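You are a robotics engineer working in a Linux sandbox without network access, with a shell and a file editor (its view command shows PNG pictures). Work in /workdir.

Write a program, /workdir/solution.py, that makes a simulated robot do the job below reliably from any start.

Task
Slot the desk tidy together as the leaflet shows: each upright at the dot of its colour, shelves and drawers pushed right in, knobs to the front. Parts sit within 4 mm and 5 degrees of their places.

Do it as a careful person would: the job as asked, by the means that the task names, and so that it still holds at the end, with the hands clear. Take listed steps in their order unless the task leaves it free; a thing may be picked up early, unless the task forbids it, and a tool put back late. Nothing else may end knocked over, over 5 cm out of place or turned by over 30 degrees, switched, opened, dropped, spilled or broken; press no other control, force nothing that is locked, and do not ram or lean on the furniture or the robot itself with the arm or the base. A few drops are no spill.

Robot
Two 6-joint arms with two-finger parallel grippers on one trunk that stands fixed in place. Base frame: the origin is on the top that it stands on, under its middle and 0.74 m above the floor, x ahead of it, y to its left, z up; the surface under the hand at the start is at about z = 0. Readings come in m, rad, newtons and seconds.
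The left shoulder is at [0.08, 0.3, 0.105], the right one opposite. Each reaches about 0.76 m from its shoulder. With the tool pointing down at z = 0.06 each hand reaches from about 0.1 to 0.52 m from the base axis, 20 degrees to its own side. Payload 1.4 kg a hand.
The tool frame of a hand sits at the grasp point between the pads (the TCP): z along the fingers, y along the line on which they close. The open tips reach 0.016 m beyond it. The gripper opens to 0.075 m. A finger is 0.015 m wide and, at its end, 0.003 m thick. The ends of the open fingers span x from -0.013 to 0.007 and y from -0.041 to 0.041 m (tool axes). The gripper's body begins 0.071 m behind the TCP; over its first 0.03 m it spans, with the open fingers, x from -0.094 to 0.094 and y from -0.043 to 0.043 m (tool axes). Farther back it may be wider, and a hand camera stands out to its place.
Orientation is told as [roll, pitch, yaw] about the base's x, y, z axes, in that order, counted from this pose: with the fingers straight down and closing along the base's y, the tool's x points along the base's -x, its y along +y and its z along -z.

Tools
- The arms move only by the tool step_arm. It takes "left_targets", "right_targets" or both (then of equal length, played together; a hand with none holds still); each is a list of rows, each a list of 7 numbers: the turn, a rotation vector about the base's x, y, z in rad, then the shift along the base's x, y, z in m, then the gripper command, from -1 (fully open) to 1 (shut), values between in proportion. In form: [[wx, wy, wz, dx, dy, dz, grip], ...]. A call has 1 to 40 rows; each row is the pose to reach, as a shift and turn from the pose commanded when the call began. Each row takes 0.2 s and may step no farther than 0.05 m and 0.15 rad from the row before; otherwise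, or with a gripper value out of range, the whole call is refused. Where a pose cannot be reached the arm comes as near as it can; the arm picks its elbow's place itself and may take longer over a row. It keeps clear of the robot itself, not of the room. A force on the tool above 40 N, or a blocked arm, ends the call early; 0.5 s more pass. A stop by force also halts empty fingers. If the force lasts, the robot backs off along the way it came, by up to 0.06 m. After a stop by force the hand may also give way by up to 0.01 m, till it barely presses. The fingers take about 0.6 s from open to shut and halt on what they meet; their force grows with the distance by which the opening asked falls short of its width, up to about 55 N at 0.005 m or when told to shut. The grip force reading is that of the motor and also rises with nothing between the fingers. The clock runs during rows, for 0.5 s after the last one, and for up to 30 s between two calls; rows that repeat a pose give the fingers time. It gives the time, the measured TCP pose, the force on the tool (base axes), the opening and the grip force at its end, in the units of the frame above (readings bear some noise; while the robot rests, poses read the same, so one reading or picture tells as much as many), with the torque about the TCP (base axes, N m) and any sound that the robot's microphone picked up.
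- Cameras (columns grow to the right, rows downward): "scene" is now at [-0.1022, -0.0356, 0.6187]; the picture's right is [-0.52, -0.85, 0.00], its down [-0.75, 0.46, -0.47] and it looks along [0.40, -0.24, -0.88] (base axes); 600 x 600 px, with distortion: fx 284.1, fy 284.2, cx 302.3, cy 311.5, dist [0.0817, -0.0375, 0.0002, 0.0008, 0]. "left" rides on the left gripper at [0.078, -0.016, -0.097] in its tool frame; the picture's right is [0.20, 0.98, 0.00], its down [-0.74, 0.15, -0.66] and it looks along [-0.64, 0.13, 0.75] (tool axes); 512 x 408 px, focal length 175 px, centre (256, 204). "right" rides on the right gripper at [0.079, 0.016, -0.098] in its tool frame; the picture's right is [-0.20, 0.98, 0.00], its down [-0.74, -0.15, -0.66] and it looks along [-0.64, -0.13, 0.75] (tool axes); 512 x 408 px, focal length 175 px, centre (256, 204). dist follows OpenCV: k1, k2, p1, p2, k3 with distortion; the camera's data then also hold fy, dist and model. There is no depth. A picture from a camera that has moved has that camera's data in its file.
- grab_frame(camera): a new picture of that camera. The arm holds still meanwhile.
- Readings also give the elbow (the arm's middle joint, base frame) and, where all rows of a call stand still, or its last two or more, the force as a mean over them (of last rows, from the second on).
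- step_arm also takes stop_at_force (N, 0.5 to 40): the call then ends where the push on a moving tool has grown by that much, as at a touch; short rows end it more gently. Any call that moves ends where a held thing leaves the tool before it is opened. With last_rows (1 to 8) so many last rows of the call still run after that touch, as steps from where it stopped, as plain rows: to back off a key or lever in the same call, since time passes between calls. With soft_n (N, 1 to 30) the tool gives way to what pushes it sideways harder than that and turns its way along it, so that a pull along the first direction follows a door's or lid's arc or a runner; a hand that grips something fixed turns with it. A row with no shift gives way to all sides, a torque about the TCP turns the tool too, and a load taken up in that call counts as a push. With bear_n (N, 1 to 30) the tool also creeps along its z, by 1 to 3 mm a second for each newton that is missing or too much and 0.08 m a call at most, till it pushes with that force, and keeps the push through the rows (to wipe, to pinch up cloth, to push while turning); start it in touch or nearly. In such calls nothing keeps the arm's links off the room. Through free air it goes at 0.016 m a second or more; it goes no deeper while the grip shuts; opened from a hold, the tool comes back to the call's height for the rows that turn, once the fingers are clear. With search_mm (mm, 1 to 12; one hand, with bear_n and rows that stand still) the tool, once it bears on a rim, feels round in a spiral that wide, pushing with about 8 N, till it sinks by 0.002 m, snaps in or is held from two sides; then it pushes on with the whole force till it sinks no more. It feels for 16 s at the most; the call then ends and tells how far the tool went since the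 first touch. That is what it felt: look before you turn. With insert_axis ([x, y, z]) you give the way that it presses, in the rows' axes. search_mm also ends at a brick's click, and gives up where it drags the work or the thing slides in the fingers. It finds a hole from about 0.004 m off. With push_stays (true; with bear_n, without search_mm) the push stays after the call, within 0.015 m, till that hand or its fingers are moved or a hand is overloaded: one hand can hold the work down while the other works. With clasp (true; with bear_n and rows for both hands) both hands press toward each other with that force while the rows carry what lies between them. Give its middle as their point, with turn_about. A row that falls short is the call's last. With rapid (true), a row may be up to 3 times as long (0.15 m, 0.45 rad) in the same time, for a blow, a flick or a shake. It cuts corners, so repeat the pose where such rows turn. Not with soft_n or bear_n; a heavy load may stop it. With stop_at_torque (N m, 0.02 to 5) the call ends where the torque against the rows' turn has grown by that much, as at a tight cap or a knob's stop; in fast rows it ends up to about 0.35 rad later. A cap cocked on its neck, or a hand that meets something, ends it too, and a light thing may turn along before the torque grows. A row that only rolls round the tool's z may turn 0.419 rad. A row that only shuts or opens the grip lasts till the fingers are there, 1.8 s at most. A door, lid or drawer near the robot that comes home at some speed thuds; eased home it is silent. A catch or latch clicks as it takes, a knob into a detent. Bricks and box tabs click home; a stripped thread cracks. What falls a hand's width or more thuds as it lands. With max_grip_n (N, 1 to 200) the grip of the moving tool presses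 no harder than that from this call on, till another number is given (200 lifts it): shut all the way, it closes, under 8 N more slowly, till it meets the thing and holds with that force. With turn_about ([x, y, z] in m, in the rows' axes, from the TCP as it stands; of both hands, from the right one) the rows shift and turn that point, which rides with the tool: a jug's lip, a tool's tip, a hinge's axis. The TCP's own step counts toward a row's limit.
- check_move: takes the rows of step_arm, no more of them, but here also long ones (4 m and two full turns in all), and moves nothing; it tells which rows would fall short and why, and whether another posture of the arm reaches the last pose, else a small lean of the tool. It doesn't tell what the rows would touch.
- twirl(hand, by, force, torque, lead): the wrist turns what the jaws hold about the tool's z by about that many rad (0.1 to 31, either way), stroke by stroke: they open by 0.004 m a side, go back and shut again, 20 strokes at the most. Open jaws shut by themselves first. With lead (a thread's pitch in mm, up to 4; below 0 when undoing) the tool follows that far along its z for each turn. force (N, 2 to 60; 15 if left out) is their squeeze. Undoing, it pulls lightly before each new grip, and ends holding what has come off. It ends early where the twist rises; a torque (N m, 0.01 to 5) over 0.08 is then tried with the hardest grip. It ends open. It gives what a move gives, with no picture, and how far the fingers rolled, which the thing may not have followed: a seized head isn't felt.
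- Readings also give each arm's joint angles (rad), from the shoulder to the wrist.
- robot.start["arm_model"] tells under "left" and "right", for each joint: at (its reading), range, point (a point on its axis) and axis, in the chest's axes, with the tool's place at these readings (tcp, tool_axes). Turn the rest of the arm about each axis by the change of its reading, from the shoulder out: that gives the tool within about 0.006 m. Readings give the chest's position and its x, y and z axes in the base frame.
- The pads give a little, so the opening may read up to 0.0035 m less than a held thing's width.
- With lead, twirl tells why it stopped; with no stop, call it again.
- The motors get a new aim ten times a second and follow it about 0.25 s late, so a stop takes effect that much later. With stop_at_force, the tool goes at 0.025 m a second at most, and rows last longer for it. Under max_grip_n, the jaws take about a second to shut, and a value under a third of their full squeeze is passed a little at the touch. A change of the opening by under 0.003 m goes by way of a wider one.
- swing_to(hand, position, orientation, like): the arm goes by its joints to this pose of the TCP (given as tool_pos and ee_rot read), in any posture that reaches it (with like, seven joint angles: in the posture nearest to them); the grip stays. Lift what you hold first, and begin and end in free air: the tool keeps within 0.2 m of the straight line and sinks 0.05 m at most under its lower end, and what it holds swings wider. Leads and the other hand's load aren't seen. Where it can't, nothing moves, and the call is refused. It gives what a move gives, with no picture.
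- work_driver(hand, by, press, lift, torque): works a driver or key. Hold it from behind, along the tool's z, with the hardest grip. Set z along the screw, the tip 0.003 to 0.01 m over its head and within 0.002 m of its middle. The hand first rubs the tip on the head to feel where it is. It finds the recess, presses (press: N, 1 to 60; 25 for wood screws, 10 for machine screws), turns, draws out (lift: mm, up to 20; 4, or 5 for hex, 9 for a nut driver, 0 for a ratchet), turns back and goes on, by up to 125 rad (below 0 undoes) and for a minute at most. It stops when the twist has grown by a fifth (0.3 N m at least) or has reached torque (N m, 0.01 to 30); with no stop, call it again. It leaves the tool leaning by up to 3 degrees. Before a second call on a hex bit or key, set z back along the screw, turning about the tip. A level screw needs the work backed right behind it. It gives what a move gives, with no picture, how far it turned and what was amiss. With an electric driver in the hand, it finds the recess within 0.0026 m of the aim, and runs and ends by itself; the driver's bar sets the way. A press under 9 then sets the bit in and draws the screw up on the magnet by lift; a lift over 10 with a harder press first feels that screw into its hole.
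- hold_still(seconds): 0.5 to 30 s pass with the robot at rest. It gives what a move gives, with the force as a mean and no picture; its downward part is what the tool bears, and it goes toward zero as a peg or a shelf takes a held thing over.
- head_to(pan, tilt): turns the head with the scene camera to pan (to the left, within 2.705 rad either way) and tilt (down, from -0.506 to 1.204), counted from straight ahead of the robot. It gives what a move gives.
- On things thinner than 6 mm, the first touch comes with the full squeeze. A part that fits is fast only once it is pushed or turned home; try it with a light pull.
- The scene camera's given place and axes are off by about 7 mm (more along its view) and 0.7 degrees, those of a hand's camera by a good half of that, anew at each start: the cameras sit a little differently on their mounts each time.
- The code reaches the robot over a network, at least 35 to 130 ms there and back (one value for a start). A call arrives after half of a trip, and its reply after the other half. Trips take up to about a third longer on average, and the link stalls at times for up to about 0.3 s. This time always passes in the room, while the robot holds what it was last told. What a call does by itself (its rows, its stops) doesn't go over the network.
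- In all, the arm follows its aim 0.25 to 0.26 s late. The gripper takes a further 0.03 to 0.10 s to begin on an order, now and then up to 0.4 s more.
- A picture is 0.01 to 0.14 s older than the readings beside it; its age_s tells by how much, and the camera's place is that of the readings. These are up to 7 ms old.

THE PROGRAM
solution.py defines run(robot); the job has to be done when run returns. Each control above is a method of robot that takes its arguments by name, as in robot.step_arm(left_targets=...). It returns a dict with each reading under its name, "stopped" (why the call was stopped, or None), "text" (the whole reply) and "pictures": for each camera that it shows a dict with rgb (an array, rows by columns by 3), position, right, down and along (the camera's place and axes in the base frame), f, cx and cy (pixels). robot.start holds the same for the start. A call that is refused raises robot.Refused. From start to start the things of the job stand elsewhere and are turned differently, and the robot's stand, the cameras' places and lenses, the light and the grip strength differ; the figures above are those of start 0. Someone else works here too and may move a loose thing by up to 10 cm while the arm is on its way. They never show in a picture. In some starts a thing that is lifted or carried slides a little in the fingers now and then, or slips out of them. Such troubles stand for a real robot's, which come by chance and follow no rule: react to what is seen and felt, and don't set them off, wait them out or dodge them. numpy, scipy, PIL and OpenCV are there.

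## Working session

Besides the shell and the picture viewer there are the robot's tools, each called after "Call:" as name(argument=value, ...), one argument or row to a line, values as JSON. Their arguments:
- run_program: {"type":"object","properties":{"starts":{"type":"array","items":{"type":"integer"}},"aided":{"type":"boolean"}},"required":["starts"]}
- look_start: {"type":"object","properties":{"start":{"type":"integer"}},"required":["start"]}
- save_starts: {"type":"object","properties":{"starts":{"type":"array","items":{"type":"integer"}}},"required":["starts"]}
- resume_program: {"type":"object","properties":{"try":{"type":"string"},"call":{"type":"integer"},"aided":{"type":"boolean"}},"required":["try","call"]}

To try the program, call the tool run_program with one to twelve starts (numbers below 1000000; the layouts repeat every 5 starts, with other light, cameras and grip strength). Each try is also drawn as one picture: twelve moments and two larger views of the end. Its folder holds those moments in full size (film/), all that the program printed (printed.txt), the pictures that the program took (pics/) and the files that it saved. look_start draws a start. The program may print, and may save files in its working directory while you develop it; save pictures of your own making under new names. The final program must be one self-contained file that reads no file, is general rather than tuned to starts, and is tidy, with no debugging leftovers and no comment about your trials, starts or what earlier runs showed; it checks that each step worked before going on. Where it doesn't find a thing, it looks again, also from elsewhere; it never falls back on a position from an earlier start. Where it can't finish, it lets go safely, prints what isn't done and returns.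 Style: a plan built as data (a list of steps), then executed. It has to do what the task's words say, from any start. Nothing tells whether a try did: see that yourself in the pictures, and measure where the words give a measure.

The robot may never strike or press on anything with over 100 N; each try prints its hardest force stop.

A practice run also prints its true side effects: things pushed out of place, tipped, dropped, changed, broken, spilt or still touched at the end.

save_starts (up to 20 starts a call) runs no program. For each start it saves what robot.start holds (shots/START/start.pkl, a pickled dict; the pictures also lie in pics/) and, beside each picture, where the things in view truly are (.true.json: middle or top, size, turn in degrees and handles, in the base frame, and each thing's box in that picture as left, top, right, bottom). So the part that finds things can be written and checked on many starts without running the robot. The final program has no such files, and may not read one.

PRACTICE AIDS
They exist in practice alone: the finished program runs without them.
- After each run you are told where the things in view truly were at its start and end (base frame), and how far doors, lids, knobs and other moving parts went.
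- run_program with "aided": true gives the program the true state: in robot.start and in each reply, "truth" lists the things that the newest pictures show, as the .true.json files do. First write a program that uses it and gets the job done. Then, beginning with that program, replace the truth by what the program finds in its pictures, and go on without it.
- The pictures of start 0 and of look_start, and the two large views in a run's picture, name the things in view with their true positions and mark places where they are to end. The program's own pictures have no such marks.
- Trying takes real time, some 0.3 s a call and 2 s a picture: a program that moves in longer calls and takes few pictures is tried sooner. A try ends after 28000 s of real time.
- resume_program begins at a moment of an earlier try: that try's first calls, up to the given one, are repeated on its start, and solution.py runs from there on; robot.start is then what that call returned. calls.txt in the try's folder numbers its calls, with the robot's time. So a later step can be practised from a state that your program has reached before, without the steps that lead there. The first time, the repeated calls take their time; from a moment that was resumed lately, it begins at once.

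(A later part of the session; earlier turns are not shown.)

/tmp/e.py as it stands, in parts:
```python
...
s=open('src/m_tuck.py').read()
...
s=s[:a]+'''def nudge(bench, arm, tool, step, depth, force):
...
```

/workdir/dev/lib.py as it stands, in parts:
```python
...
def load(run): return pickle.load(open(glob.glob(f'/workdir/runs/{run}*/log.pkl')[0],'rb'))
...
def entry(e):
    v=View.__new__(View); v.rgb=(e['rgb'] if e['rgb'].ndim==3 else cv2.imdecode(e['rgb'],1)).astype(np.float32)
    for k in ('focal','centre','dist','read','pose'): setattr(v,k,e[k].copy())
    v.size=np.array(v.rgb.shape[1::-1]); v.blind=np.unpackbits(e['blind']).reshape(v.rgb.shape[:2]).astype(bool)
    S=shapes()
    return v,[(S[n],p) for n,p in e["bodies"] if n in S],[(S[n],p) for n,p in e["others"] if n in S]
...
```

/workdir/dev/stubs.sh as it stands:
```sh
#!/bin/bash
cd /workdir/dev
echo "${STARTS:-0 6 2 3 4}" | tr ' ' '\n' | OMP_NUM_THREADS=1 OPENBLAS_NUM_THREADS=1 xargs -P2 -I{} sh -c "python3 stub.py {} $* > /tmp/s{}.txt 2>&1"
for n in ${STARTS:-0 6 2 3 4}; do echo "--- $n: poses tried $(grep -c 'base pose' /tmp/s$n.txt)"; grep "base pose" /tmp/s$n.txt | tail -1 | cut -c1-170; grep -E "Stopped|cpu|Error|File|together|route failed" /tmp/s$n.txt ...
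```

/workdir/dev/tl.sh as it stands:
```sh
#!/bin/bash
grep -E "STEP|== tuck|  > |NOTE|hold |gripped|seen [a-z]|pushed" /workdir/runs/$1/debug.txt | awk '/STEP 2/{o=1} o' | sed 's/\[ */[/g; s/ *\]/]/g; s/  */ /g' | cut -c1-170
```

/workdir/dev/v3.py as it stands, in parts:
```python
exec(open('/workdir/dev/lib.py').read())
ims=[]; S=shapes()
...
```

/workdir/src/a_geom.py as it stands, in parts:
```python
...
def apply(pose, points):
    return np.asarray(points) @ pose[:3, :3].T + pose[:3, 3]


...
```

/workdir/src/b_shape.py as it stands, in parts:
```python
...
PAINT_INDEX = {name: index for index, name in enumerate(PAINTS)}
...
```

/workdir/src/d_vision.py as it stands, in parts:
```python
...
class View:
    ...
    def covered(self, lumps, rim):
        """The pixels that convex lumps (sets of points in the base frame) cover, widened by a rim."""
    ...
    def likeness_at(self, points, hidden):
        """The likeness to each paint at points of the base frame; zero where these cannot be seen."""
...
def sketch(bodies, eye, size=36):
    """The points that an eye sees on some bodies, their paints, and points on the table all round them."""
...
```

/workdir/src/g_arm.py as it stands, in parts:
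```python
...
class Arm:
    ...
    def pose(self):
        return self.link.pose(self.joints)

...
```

View /workdir/runs/016_start4/film.png

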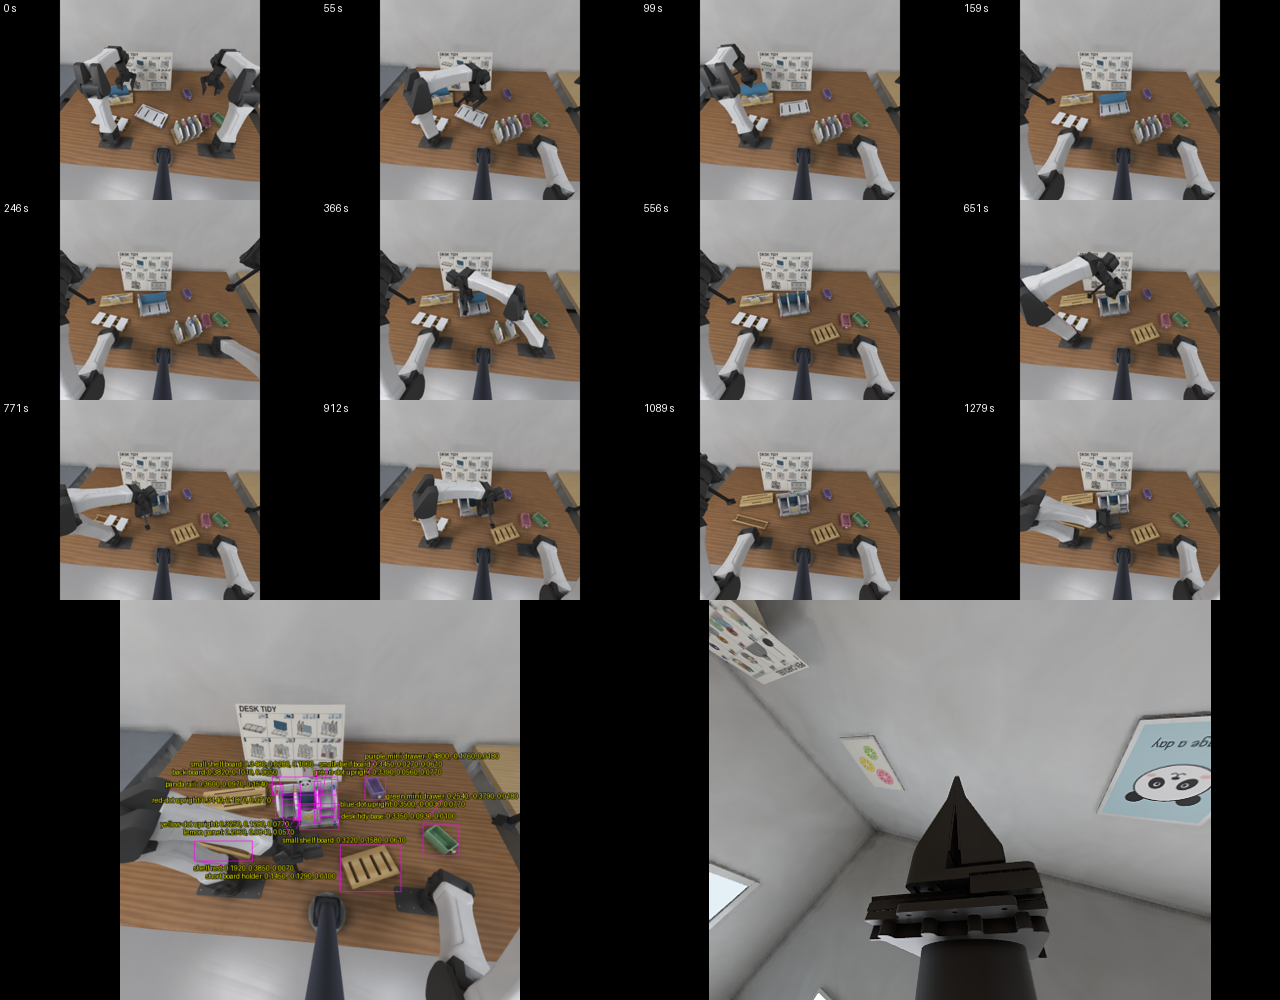

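```bash
cd /workdir; grep -nE "PLACED|candidate|locate|STEP 1[234]|hold |stopover" runs/016_start3/debug.txt | awk -F: '$1>900' | sed 's/\[ */[/g; s/ *\]/]/g; s/  */ /g' | cut -c1-170 | tail -60; echo; grep -E "base pose|rehears|hold |STEP|Stopped" runs/016_start6/debug.txt | sed 's/\[ */[/g; s/ *\]/]/g; s/  */ /g' | cut -c1-190 | tail -20; cat runs/016_start6/printed.txt
```

```text
1097: 765.9 hold push in the left shelf shelf 1 left 1 42 0.1
1200: 873.5 candidate 0.28 0.28 155 [79. -96. 0. 0. 0. -90.] [89. -91.34 1.85 0.16 -0.02 -94.03]
1201: 873.5 candidate 0.26 0.37 133 [79. -41. 0. 0. 0. -90.] [92.17 -45.6 2.43 0.11 -0.06 -93.64]
1202: 873.5 candidate 0.26 0.36 133 [79. -51. 0. 0. 0. -90.] [91.82 -50.44 2.22 0.1 -0.04 -93.58]
1203: 873.5 candidate 0.25 0.41 132 [89. -16. 0. -0. -0. -102.] [94.12 -15.4 1.81 0.21 -0.12 -92.58]
1204: 873.5 locate short holder 0.41 [94.12 -15.4 1.81 0.21 -0.12 -92.58]
1206: 873.5 candidate 0.21 0.07 41 [127. -425. 0. 0. 0. -78.] [126.14 -424.54 -0.21 0.03 -0.03 -79.83]
1207: 873.5 candidate 0.19 0.04 42 [127. -425. 0. -0. -0. -102.] [125.05 -427.7 0.53 -0. 0. -101.49]
1208: 873.5 candidate 0.19 0.04 65 [127. -425. 0. 0. 0. -90.] [129.12 -428.61 1.15 -0.02 0.05 -89.96]
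1209: 873.5 candidate 0.18 0.06 35 [147. -405. 0. 0. 0. -6.] [146.49 -406.16 0.25 0. -0.01 -7.16]
1210: 873.5 locate pink drawer 0.07 [126.14 -424.54 -0.21 0.03 -0.03 -79.83]
1215: 873.5 candidate 0.1 0.22 115 [487. -282. 0. -0. -0. -162.] [483.91 -287.22 -0.5 0.01 0.15 -161.54]
1216: 873.5 candidate 0.09 0.21 115 [487. -282. 0. -0. -0. -150.] [485.11 -285.4 -0.01 -0.02 0.13 -156.57]
1217: 873.5 candidate 0.08 0.2 115 [487. -282. 0. 0. 0. -18.] [481.85 -280.66 -2.18 -0.05 0. -15.39]
1218: 873.5 candidate 0.07 0.22 116 [495. -287. 0. -0. -0. -162.] [487.01 -289.24 -2.75 0.09 -0.02 -162.24]
1219: 873.5 locate purple drawer 0.0 [0. 0. 0. 0. 0. 0.]
1220: 873.5 hold push in the lower right shelf shelf 2 left 1 42 0.18
1221: 873.5 stopover shelf 2 left 0.16 [205.94 489.72 14. 0. 0. -77.07]
1246: 914.2 hold push in the lower right shelf shelf 2 left 1 42 0.18
1336: 998.3 candidate 0.27 0.07 604 [264. 55. 0. -0. -0. -174.] [265.9 58.48 -2.47 -0.12 0.7 -174.49]
1337: 998.3 candidate 0.23 0.07 989 [244. 95. 0. 0. 0. -18.] [246.71 92.86 -0.34 -0.24 -0.19 -20.69]
1338: 998.3 candidate 0.21 0.08 986 [259. 70. 0. 0. 0. -6.] [258.02 72.74 -0.04 -0.29 0.3 -8.43]
1339: 998.3 candidate 0.2 0.09 1016 [244. 105. 0. 0. 0. -30.] [248.51 106.23 -0.76 0.41 0.27 -29.6]
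1340: 998.3 locate base 0.07 [265.9 58.48 -2.47 -0.12 0.7 -174.49]
1387:1043.3 candidate 0.21 0.07 24 [128. -280. 0. -0. -0. -150.] [128.75 -281.31 0.29 -0. 0.04 -150.24]
1388:1043.3 candidate 0.18 0.65 63 [218. -263. 0. 0. 0. -90.] [224.02 -267.13 0.91 0.14 -0.24 -87.83]
1389:1043.3 candidate 0.17 0.65 63 [218. -263. 0. 0. 0. -90.] [224.02 -267.13 0.91 0.14 -0.24 -87.83]
1390:1043.3 candidate 0.14 0.65 64 [223. -263. 0. 0. 0. -78.] [224.57 -266.7 0.2 0.33 -0.32 -86.2]
1391:1043.3 locate mint drawer 0.65 [224.02 -267.13 0.91 0.14 -0.24 -87.83]
1392:1043.3 PLACED mint drawer [224.02 -267.13 0.91 0.14 -0.24 -87.83] [199.52 -369.27 0. -0. -0. -118.6]
1400:1043.3 hold push in the upper right shelf shelf 3 left 1 66 0.22
1401:1043.3 stopover shelf 3 left 0.23 [205.26 490.22 14. 0. 0. -76.9]
1426:1083.4 hold push in the upper right shelf shelf 3 left 1 66 0.22
1525:1187.7 STEP 12 push in the pink drawer 
1539:1187.7 candidate 0.18 0.03 30 [123. -275. 0. -0. -0. -150.] [124.82 -273.59 0.04 -0.03 -0.01 -151.39]
1540:1187.7 candidate 0.15 0.18 52 [212. -257. 0. 0. 0. -90.] [209.2 -263.09 0.46 0.1 0.08 -88.69]
1541:1187.7 candidate 0.15 0.16 61 [215. -255. 0. 0. 0. -90.] [210.17 -250.43 -1.53 0.09 -0.15 -91.33]
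1542:1187.7 candidate 0.14 0.0 0 [103. -280. 0. 0. 0. -54.] [104.69 -284.62 0.9 0.08 0.05 -57.24]
1543:1187.7 locate pink drawer 0.18 [209.2 -263.09 0.46 0.1 0.08 -88.69]
1545:1187.7 candidate 0.18 0.03 31 [123. -275. 0. -0. -0. -150.] [124.86 -273.36 0.02 -0.04 -0.02 -151.17]
1546:1187.7 candidate 0.15 0.13 24 [215. -255. 0. 0. 0. -90.] [224.63 -254.36 1.38 -0.13 0.12 -90.64]
1547:1187.7 candidate 0.15 0.2 61 [212. -257. 0. 0. 0. -90.] [209.27 -256.45 -0.5 0.06 -0.05 -91.42]
1548:1187.7 candidate 0.14 0.01 16 [103. -280. 0. 0. 0. -54.] [105.14 -283.34 0.78 0.06 0.04 -56.82]
1549:1187.7 locate mint drawer 0.2 [209.27 -256.45 -0.5 0.06 -0.05 -91.42]
1553:1187.7 hold push in the pink drawer pink drawer right 0 40 0.15
1554:1187.7 stopover pink drawer right 0.12 [310. -340. 0. 0. 0. -45.]
1557:1200.0 candidate 0.34 0.84 311 [192. -376. 0. -0. -0. -114.] [193.05 -374.08 -0.56 -1.36 0.6 -117.95]
1558:1200.0 candidate 0.3 0.84 311 [192. -376. 0. -0. -0. -126.] [193.05 -374.08 -0.56 -1.37 0.59 -117.96]
1559:1200.0 candidate 0.27 0.38 227 [206. -277. 0. -0. -0. -102.] [217.67 -273.88 -1.26 -0.2 0.5 -87.56]
1560:1200.0 candidate 0.25 0.8 142 [354. -274. 0. -0. -0. -114.] [361.43 -272.3 -1.35 0.04 -0.03 -104.18]
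1561:1200.0 locate pink drawer 0.84 [193.05 -374.08 -0.56 -1.36 0.6 -117.95]
1562:1200.0 PLACED pink drawer [193.05 -374.08 -0.56 -1.36 0.6 -117.95] [224.25 -267.9 0. 0. 0. -87.5]
1567:1200.0 hold push in the pink drawer pink drawer right 0 40 0.15
1568:1200.0 stopover pink drawer right 0.13 [190. -400. 0. 0. 0. -45.]
1588:1230.2 hold push in the pink drawer pink drawer right 0 40 0.15
1693:1337.2 candidate 0.3 0.14 762 [297. 38. 0. -0. -0. -174.] [299.36 35.95 -0.83 -0.48 0.48 -177.72]
1694:1337.2 candidate 0.26 0.19 931 [219. 138. 0. 0. 0. -78.] [222.38 136.94 -1.35 0.29 0.33 -67.35]
1695:1337.2 candidate 0.25 0.21 472 [297. 33. 0. 0. 0. -6.] [292.58 31.5 -5.99 0.03 -0.54 -6.84]
1696:1337.2 candidate 0.25 0.08 350 [241. 8. 0. 0. 0. -30.] [240.89 6.24 -0.86 0.16 0.01 -25.84]
1697:1337.2 locate base 0.21 [292.58 31.5 -5.99 0.03 -0.54 -6.84]

 0.0 STEP 0 find the parts 
 56.3 STEP 1 set the base down within reach 
 56.3 base pose [325. 115.64 0. 0. 0. -75.] 0.148 0.036 [0.07 0.22 0.23 0.23 0.23 0.08 0.16 0.12 0.12 0.14 0.16 0.25 0.25]
 56.3 hold stand the back board in the base back board left 0 14 0.07
 56.3 hold stand the red upright at its dot red upright right 4 14 0.22
 56.3 hold stand the yellow upright at its dot yellow upright right 3 14 0.22
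 56.3 hold stand the green upright at its dot green upright right 2 14 0.23
 56.3 hold stand the blue upright at its dot blue upright right 2 14 0.23
 56.3 hold slot the panda rail over the uprights panda rail left 6 14 0.08
 56.3 hold slide the lemon panel down the middle lemon panel left 4 56 0.16
 56.3 hold push in the left shelf shelf 1 left 1 42 0.12
 56.3 hold push in the lower right shelf shelf 2 left 1 42 0.12
 56.3 hold push in the lower right shelf shelf 2 left 1 42 0.24
 56.3 hold push in the upper right shelf shelf 3 left 3 62 0.12
 56.3 hold push in the upper right shelf shelf 3 left 1 66 0.24
 56.3 hold push in the pink drawer pink drawer left 0 40 0.23
 56.3 hold push in the pink drawer pink drawer right 0 40 0.25
 56.3 hold push in the mint drawer mint drawer right 0 40 0.25
 56.3 hold push in the purple drawer purple drawer right 0 56 0.25
 87.1 STEP 2 stand the back board in the base 
Stopped: no hand can bring the back board to its place. Not done: stand the back board in the base; stand the red upright at its dot; stand the yellow upright at its dot; stand the green upright at its dot; stand the blue upright at its dot; slot the panda rail over the uprights; slide the lemon panel down the middle; push in the left shelf; push in the lower right shelf; push in the upper right shelf; push in the pink drawer; push in the mint drawer; push in the purple drawer
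```

```bash
cd /workdir; time dev/stubs.sh; for n in 0 6 2 3 4; do echo "== $n"; grep -E "hold |stopover|push |STEP|rehears" /tmp/s$n.txt | awk '/STEP 2/{o=1} o' | grep -v STEP | sed 's/\[ */[/g; s/ *\]/]/g; s/  */ /g' | cut -c1-130 | awk '{$1="";print}' | sed 's/hold .* the \(.*\) \(left\|right\) \([0-9]*\) /\2 g\3 /' | tr '\n' ';' | cut -c1-1500; echo; done
```

```text
--- 0: poses tried 1
  27.4 base pose [ 325. -339.    0.   -0.   -0. -150.] 0.117 0.011 [0.23 0.24 0.23 0.25 0.2  0.2  0.24 0.25 0.18 0.18 0.25 0.13 0.17]
Stopped: the back board does not go in. Not done: stand the back board in the base; stand the red upright at its dot; stand the yellow upright at its 
cpu 5.222647190093994 sim 176.00000000000009 looks 53 calls 96
--- 6: poses tried 1
  36.0 base pose [295. 102.   0.   0.   0. -75.] 0.145 0.031 [0.07 0.22 0.23 0.23 0.23 0.08 0.17 0.12 0.12 0.13 0.1  0.12 0.2 ]
Stopped: the back board does not go in. Not done: stand the back board in the base; stand the red upright at its dot; stand the yellow upright at its 
cpu 5.3595311641693115 sim 179.60000000000008 looks 53 calls 96
--- 2: poses tried 3
  36.6 base pose [280. 104.   0.   0.   0. -75.] 0.076 0.024 [0.02 0.22 0.18 0.23 0.24 0.12 0.2  0.15 0.11 0.18 0.09 0.02 0.14]
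Stopped: the back board does not go in. Not done: stand the back board in the base; stand the red upright at its dot; stand the yellow upright at its 
cpu 6.365670204162598 sim 199.60000000000005 looks 53 calls 114
--- 3: poses tried 1
  37.2 base pose [280.  129.    0.    0.    0.  -67.5] 0.101 0.025 [0.05 0.22 0.15 0.23 0.23 0.13 0.19 0.13 0.19 0.22 0.07 0.04 0.2 ]
Stopped: the back board does not go in. Not done: stand the back board in the base; stand the red upright at its dot; stand the yellow upright at its 
cpu 5.388494491577148 sim 186.20000000000007 looks 53 calls 102
--- 4: poses tried 1
  38.6 base pose [325.  90.   0.   0.   0. -75.] 0.111 0.037 [0.11 0.22 0.1  0.23 0.22 0.18 0.25 0.21 0.25 0.25 0.12 0.23 0.25]
Stopped: the back board does not go in. Not done: stand the back board in the base; stand the red upright at its dot; stand the yellow upright at its 
cpu 5.339258909225464 sim 182.20000000000005 looks 53 calls 96
== 0
 right g5 14 0.23; the back board does not go in. Not done: stand the back board in the base; stand the red upright at its dot; stand the ye;

== 6
 left g0 14 0.07; the back board does not go in. Not done: stand the back board in the base; stand the red upright at its dot; stand the ye;

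== 2
 left g2 14 0.02; the back board does not go in. Not done: stand the back board in the base; stand the red upright at its dot; stand the ye;

== 3
 left g2 14 0.05; the back board does not go in. Not done: stand the back board in the base; stand the red upright at its dot; stand the ye;

== 4
 left g0 14 0.11; the back board does not go in. Not done: stand the back board in the base; stand the red upright at its dot; stand the ye;

real	0m17.164s
user	0m28.034s
sys	0m1.101s
```

```bash
cd /workdir; cat > dev/c1.py <<'EOF'
exec(open('/workdir/dev/lib.py').read())
R=[PAINT_INDEX[p] for p in ('pink','mint','purple')]
from collections import defaultdict
out=defaultdict(list)
for run in sys.argv[1:]:
    n=defaultdict(int)
    for e in load(run):
        name=e['bodies'][0][0]
        if e['tag']!='find' or e['quality']<.44 or 'drawer' not in name: continue
        head=bool(e['dist'].any()); n[name,head]+=1
        if head and n[name,head]%3!=1 and not (run.endswith('3') and e['t']>1000): continue
        v,B,O=entry(e); B=[(s,e['motion']@p) for s,p in B]
        hidden=v.blind|v.covered([apply(p,s.hull.corners) for s,p in O],0)
        pts,paints,_=sketch(B,v.pose[:3,3]); L=v.likeness_at(pts,hidden); seen=L.any(1)
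        m=L[seen][:,R].mean(0) if seen.any() else np.zeros(3); k=['pink','mint','purple'].index(name.split()[0])
        print(run[-6:],round(e['t']),name,'head' if head else 'hand','q %.2f seen %.2f own %.2f rival %.2f'%(e['quality'],seen.mean(),m[k],np.delete(m,k).max()),'<<<'*int(m[k]<2*np.delete(m,k).max() or m[k]<.15))
EOF
python3 dev/c1.py 016_start0 016_start2 016_start3 016_start4 016_start7 016_start8 016_start9 > /tmp/c1.txt; grep '<<<' /tmp/c1.txt; wc -l /tmp/c1.txt; awk '{k=$1" "$3" "$5; n[k]++; s[k]+=$11; r[k]+=$13} END{for(k in n) printf "%s %d %.2f %.2f\n",k,n[k],s[k]/n[k],r[k]/n[k]}' /tmp/c1.txt | sort
```

```text
start0 29 mint drawer head q 0.66 seen 0.01 own 0.00 rival 0.17 <<<
start0 29 purple drawer head q 0.54 seen 0.00 own 0.00 rival 0.00 <<<
start3 1043 mint drawer head q 0.69 seen 0.00 own 0.00 rival 0.00 <<<
start3 1200 pink drawer hand q 0.84 seen 1.00 own 0.00 rival 0.55 <<<
start3 1204 pink drawer hand q 0.91 seen 1.00 own 0.00 rival 0.66 <<<
start3 1206 pink drawer hand q 0.90 seen 1.00 own 0.00 rival 0.64 <<<
start3 1230 pink drawer hand q 0.92 seen 1.00 own 0.00 rival 0.76 <<<
start3 1238 pink drawer hand q 0.79 seen 1.00 own 0.00 rival 0.74 <<<
start3 1239 pink drawer hand q 0.72 seen 0.99 own 0.00 rival 0.72 <<<
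74 /tmp/c1.txt
start0 mint head 1 0.00 0.17
start0 pink head 1 0.64 0.00
start0 purple head 1 0.00 0.00
start2 mint head 2 0.70 0.00
start2 pink head 2 0.69 0.00
start2 purple head 2 0.68 0.01
start3 mint head 5 0.51 0.00
start3 pink hand 7 0.05 0.58
start3 pink head 4 0.69 0.00
start3 purple head 5 0.66 0.01
start4 mint head 4 0.63 0.00
start4 pink hand 5 0.76 0.00
start4 pink head 4 0.81 0.00
start4 purple head 4 0.63 0.01
start7 mint head 3 0.68 0.00
start7 pink head 3 0.70 0.00
start7 purple head 3 0.66 0.00
start8 mint head 3 0.73 0.00
start8 pink head 3 0.75 0.00
start8 purple head 3 0.67 0.00
start9 mint head 3 0.64 0.00
start9 pink head 3 0.77 0.00
start9 purple head 3 0.63 0.01
```

```bash
cd /workdir; for s in 0 2 3 7 8; do echo "== $s"; dev/tl.sh 016_start$s | awk '/STEP 3/{exit} {print}' | grep -vE "STEP|hold |gripped" | sed 's/ F \[[^]]*\]//' | cut -c1-110; done | head -150
```

```text
== 0
 119.8 == tuck back board 0 [1 1 1]
 130.0 > hover [-2.69 -3.61 -6.12 2.95 6.99 -0.02] seen [-2.28 -3.45 -6.51 2.92 6.93 0.03]
 132.0 > touch [-3.32 -3.58 0.05 2.84 7.11 0.02] seen [-2.95 -2.99 -0.11 2.89 6.99 0.01]
 135.7 > slide [2.02 -4.64 1.05 3.45 6.67 -0.23] seen [0.92 -3.57 0.11 3.23 6.94 -0.43]
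 137.9 > untilt [0.01 -3.17 6.41 3.31 2.32 0.23] seen [0.74 -1.75 5.84 3.18 2.42 -0.07]
 139.5 > lift [-0.04 -3.08 6.21 3.31 2.32 0.23] seen [0.77 -1.53 5.73 3.11 2.41 -0.06]
 142.0 > sweep [0.23 0.41 3.52 3.66 1.32 0.12] seen [0.51 -0.41 3.18 3.68 1.47 0.3]
 144.6 > work in [-0.4 0.72 9.13 2.56 0.62 -0.12] seen [0.84 -0.22 7.77 2.57 0.46 0.03]
 147.2 > work in [-1.05 2.08 13.84 1.15 0.34 -0.28] seen [1.33 -0.06 12.33 1.13 0.06 0.06]
 149.8 > work in [-0.62 2.26 14.4 0.61 0.01 -0.44] seen [1.42 0.21 12.75 0.47 -0.41 -0.05]
 154.9 seen back board [-0. 0.09 -2.11 -0.13 0.06 0.02]
== 2
 99.8 == tuck back board 0 [1 1 1]
 119.7 > hover [4.92 9.43 -5.75 0.83 5.71 -0.28] seen [5.82 8.33 -5.11 1.12 5.69 -0.11]
 121.7 > touch [1.77 3.46 -0.47 1.83 6.27 -0.14] seen [2.82 2.61 -0.18 2.08 6.04 -0.02]
 125.5 > slide [14.23 0.64 0.09 2.29 4.59 0.34] seen [13.46 -1.9 3.15 3.48 4.74 0.24]
 128.3 == tuck back board 1 [-1 -1 1]
 136.4 > hover [-3.31 -4.59 -6.18 3.04 7.09 -0.05] seen [-6.85 -2.53 -8.22 1.75 8.56 0.3]
 138.3 > touch [-3.97 -5.12 2.23 3.14 7.16 0.07] seen [-4.03 -6.48 2.08 3.66 6.73 -0.26]
 142.1 > slide [4.57 -7.67 4.35 3.7 6.34 0.49] seen [-0.64 -4.58 1.7 2.12 8.2 0.72]
 144.2 > untilt [3.87 -6. 8.54 3.33 1.9 0.16] seen [1.31 -7.17 7.63 3.41 2.35 -0.3]
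 145.8 > lift [4.07 -7.7 4.06 3.62 1.86 0.16] seen [-0.99 -6.13 2.67 2.09 3.57 0.1]
 148.4 > sweep [3.47 0.18 7.23 2.93 1.65 0.27] seen [1.33 -2.84 6.81 3.19 2.04 -0.36]
 151.0 > work in [2.99 0.9 13.08 0.72 0.31 0.15] seen [-0.81 -0.11 11.48 -0.22 1.74 -0.22]
 153.5 > work in [3.94 -1.23 15.5 0.57 -0.1 -0.07] seen [1.59 -2.64 14.93 0.91 0.16 -0.34]
 158.4 seen back board [0.54 0.44 0.26 0.21 -0.13 0.01]
== 3
 97.2 == tuck back board 0 [1 1 1]
 110.5 > hover [-2.59 -3.86 -5.92 3.04 7.03 -0.17] seen [-2.84 -3.96 -6.02 2.93 6.9 -0.18]
 112.6 > touch [-1.81 -3.07 0.14 2.8 7.03 -0.07] seen [-2.41 -3.41 -0.23 2.86 6.94 -0.19]
 116.4 > slide [15.78 -0.59 1.52 2.5 4.87 0.55] seen [13.9 -0.77 0.79 2.52 4.89 0.48]
 119.3 == tuck back board 1 [-1 -1 1]
 127.9 > hover [-3.23 -3.99 -5.29 3.03 7.06 -0.12] seen [-1.94 -4.78 -5.35 3.19 6.49 -0.35]
 130.0 > touch [-2.81 -4.18 -0.33 2.98 6.94 -0.25] seen [-2.84 -4.41 -0.7 3.02 6.94 -0.27]
 133.9 > slide [2.56 -6.78 2.4 3.6 6.5 0.12] seen [-0.39 -5.56 1.46 3.32 7.11 0.22]
 136.2 > untilt [1.54 -5.17 6.34 3.09 1.42 -0.18] seen [-0.54 -5.67 5.64 3.08 1.61 -0.41]
 137.9 > lift [1.42 -5.2 2.53 3.09 1.53 -0.29] seen [0.05 -6. 2.14 3.18 1.46 -0.43]
 140.5 > sweep [0.84 2.4 2.01 2.56 1.64 -0.18] seen [-0.12 0.14 1.76 2.8 1.36 -0.51]
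 143.2 > work in [0.22 2.14 2.29 2.79 0.42 -0.26] seen [-0.14 0.29 1.88 2.96 0.03 -0.46]
 145.8 > work in [0.39 2.03 2.38 2.79 -0.14 0.06] seen [-0.92 0.48 1.66 2.98 0.04 0.14]
 148.5 > work in [-0.24 1.88 2.42 2.39 0.02 -0.16] seen [-1.15 0.55 1.72 2.46 0.19 -0.14]
 151.6 == tuck back board 2 [1 -1 1]
 161.9 > hover [-3.88 -3.81 -4.45 2.73 7.1 -0.01] seen [-4.45 -2.07 -4.2 2.39 7.19 -0.03]
 164.0 > touch [-2.17 -6.48 -1. 3.18 6.81 0.01] seen [-2.46 -4.61 -1.08 2.85 6.88 -0.04]
 167.9 > slide [11.7 -10.59 2.27 4.05 5.74 0.48] seen [8.56 -8.17 1.66 3.67 6.04 0.02]
 171.0 == tuck back board 3 [-1 1 1]
 177.8 > hover [-2.52 -3.25 -5.87 3.06 6.94 -0.05] seen [-1.77 -1.12 -6.98 2.76 7.05 0.31]
 179.9 > touch [-2.76 -1.03 0.09 2.76 7.07 0.17] seen [-2.29 -0.14 -0.61 2.62 7.16 0.29]
 183.9 > slide [3.01 -5. 4.31 3.44 6.38 0.14] seen [0.53 -3.36 3.23 3.09 6.46 -0.09]
 186.1 > untilt [3.63 -5.15 10.76 3.61 1.82 0.36] seen [-0.05 -2.68 9.33 3.32 2.27 0.05]
 187.8 > lift [2.88 -4.89 9.58 3.55 1.94 0.25] seen [-0.07 -2.65 9.09 3.34 2.25 0.03]
 190.4 > sweep [3.98 1.34 7.13 3.09 1.66 0.52] seen [0.38 0.69 6.3 3.15 1.66 0.01]
 193.0 > work in [2.24 0.63 14.36 1.61 0.44 0.2] seen [-0.24 0.28 14.25 1.87 0.5 0.03]
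 195.7 > work in [1.89 0.19 15.78 0.19 0.33 0.19] seen [-0.93 0.35 15.43 0.44 0.4 -0.06]
 200.8 seen back board [0.37 0.14 -0.6 -0.03 -0.11 0.07]
== 7
 101.7 == tuck back board 0 [1 1 1]
 111.2 NOTE None ['left hand out of reach, approached as far as the arm can: row 1 (row 1: joint 4 at its end 
 115.1 NOTE None ['left hand out of reach, approached as far as the arm can: row 1 (row 1: joint 4 at its end 
 119.2 > hover [-1.05 0.46 -5.89 2.17 6.72 -0.13] seen [-1.97 1.11 -5.57 2.12 6.65 -0.46]
 121.2 > touch [-1.08 -0.08 -4.82 2.34 6.73 -0.12] seen [-2.52 0.19 -4.64 2.29 6.67 -0.44]
 125.0 > slide [4.4 -2.2 2.68 3.39 6.54 -0.06] seen [1.02 -2.1 2.09 3.25 7. -0.45]
 127.2 > untilt [2.47 -5.38 10.04 4.05 2.82 0.16] seen [0.62 -6.31 10.61 4.17 3.3 -0.12]
 128.8 > lift [2.04 -5.54 10.03 4.04 2.93 0.11] seen [0.83 -6.45 10.79 4.22 3.19 -0.09]
 131.4 > sweep [1.59 2.22 8.04 3.26 2.38 0.18] seen [1.05 -0.4 8.79 3.6 2.34 -0.]
 134.0 > work in [1.72 2.66 13.97 1.32 0.86 0.35] seen [0.06 0.06 14.88 1.71 1.31 -0.08]
 136.6 > work in [2.56 1.63 15.16 0.77 0.43 0.34] seen [0.03 0.62 14.94 0.66 0.96 -0.18]
 141.3 seen back board [0.41 0.4 -0.73 0.11 -0.18 0.02]
== 8
 97.9 == tuck back board 0 [1 1 1]
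 116.8 > hover [-2.65 -1.77 -6.64 2.52 7.01 -0.14] seen [-3.01 -2.68 -6.25 2.71 6.88 -0.14]
 118.7 > touch [-0.2 0.68 -3.2 2.17 6.55 -0.06] seen [-1.43 -0.26 -3.03 2.28 6.59 -0.19]
 122.5 > slide [5.29 -0.35 2.43 2.62 6.21 0.19] seen [0.79 -1.83 2.49 2.98 6.73 -0.26]
 124.7 > untilt [3.8 -3.18 8.25 3.14 2.15 0.44] seen [-0.79 -5.36 8.9 3.29 3.21 -0.16]
 126.3 > lift [3.09 -4.57 8.49 3.36 2.33 0.51] seen [0.64 -5.87 9.02 3.59 2.63 -0.02]
 129.0 > sweep [3.26 3.93 3.9 2.45 1.74 0.36] seen [0.93 0.41 4.47 2.96 1.98 -0.05]
 131.6 > work in [3.01 4.11 9.99 1.88 0.7 0.5] seen [-0.4 0.58 10.13 2.26 1.44 -0.12]
 134.2 > work in [3.96 3.46 13.5 0.63 -0.01 0.66] seen [-0.29 0.73 13.8 1.11 0.64 -0.2]
 136.8 > work in [3.56 2.5 14.31 0.07 -0.01 0.48] seen [-0.26 0.83 14.13 0.35 0.6 -0.25]
 141.5 seen back board [0.45 0.26 -0.92 0.03 -0.15 -0.01]
```

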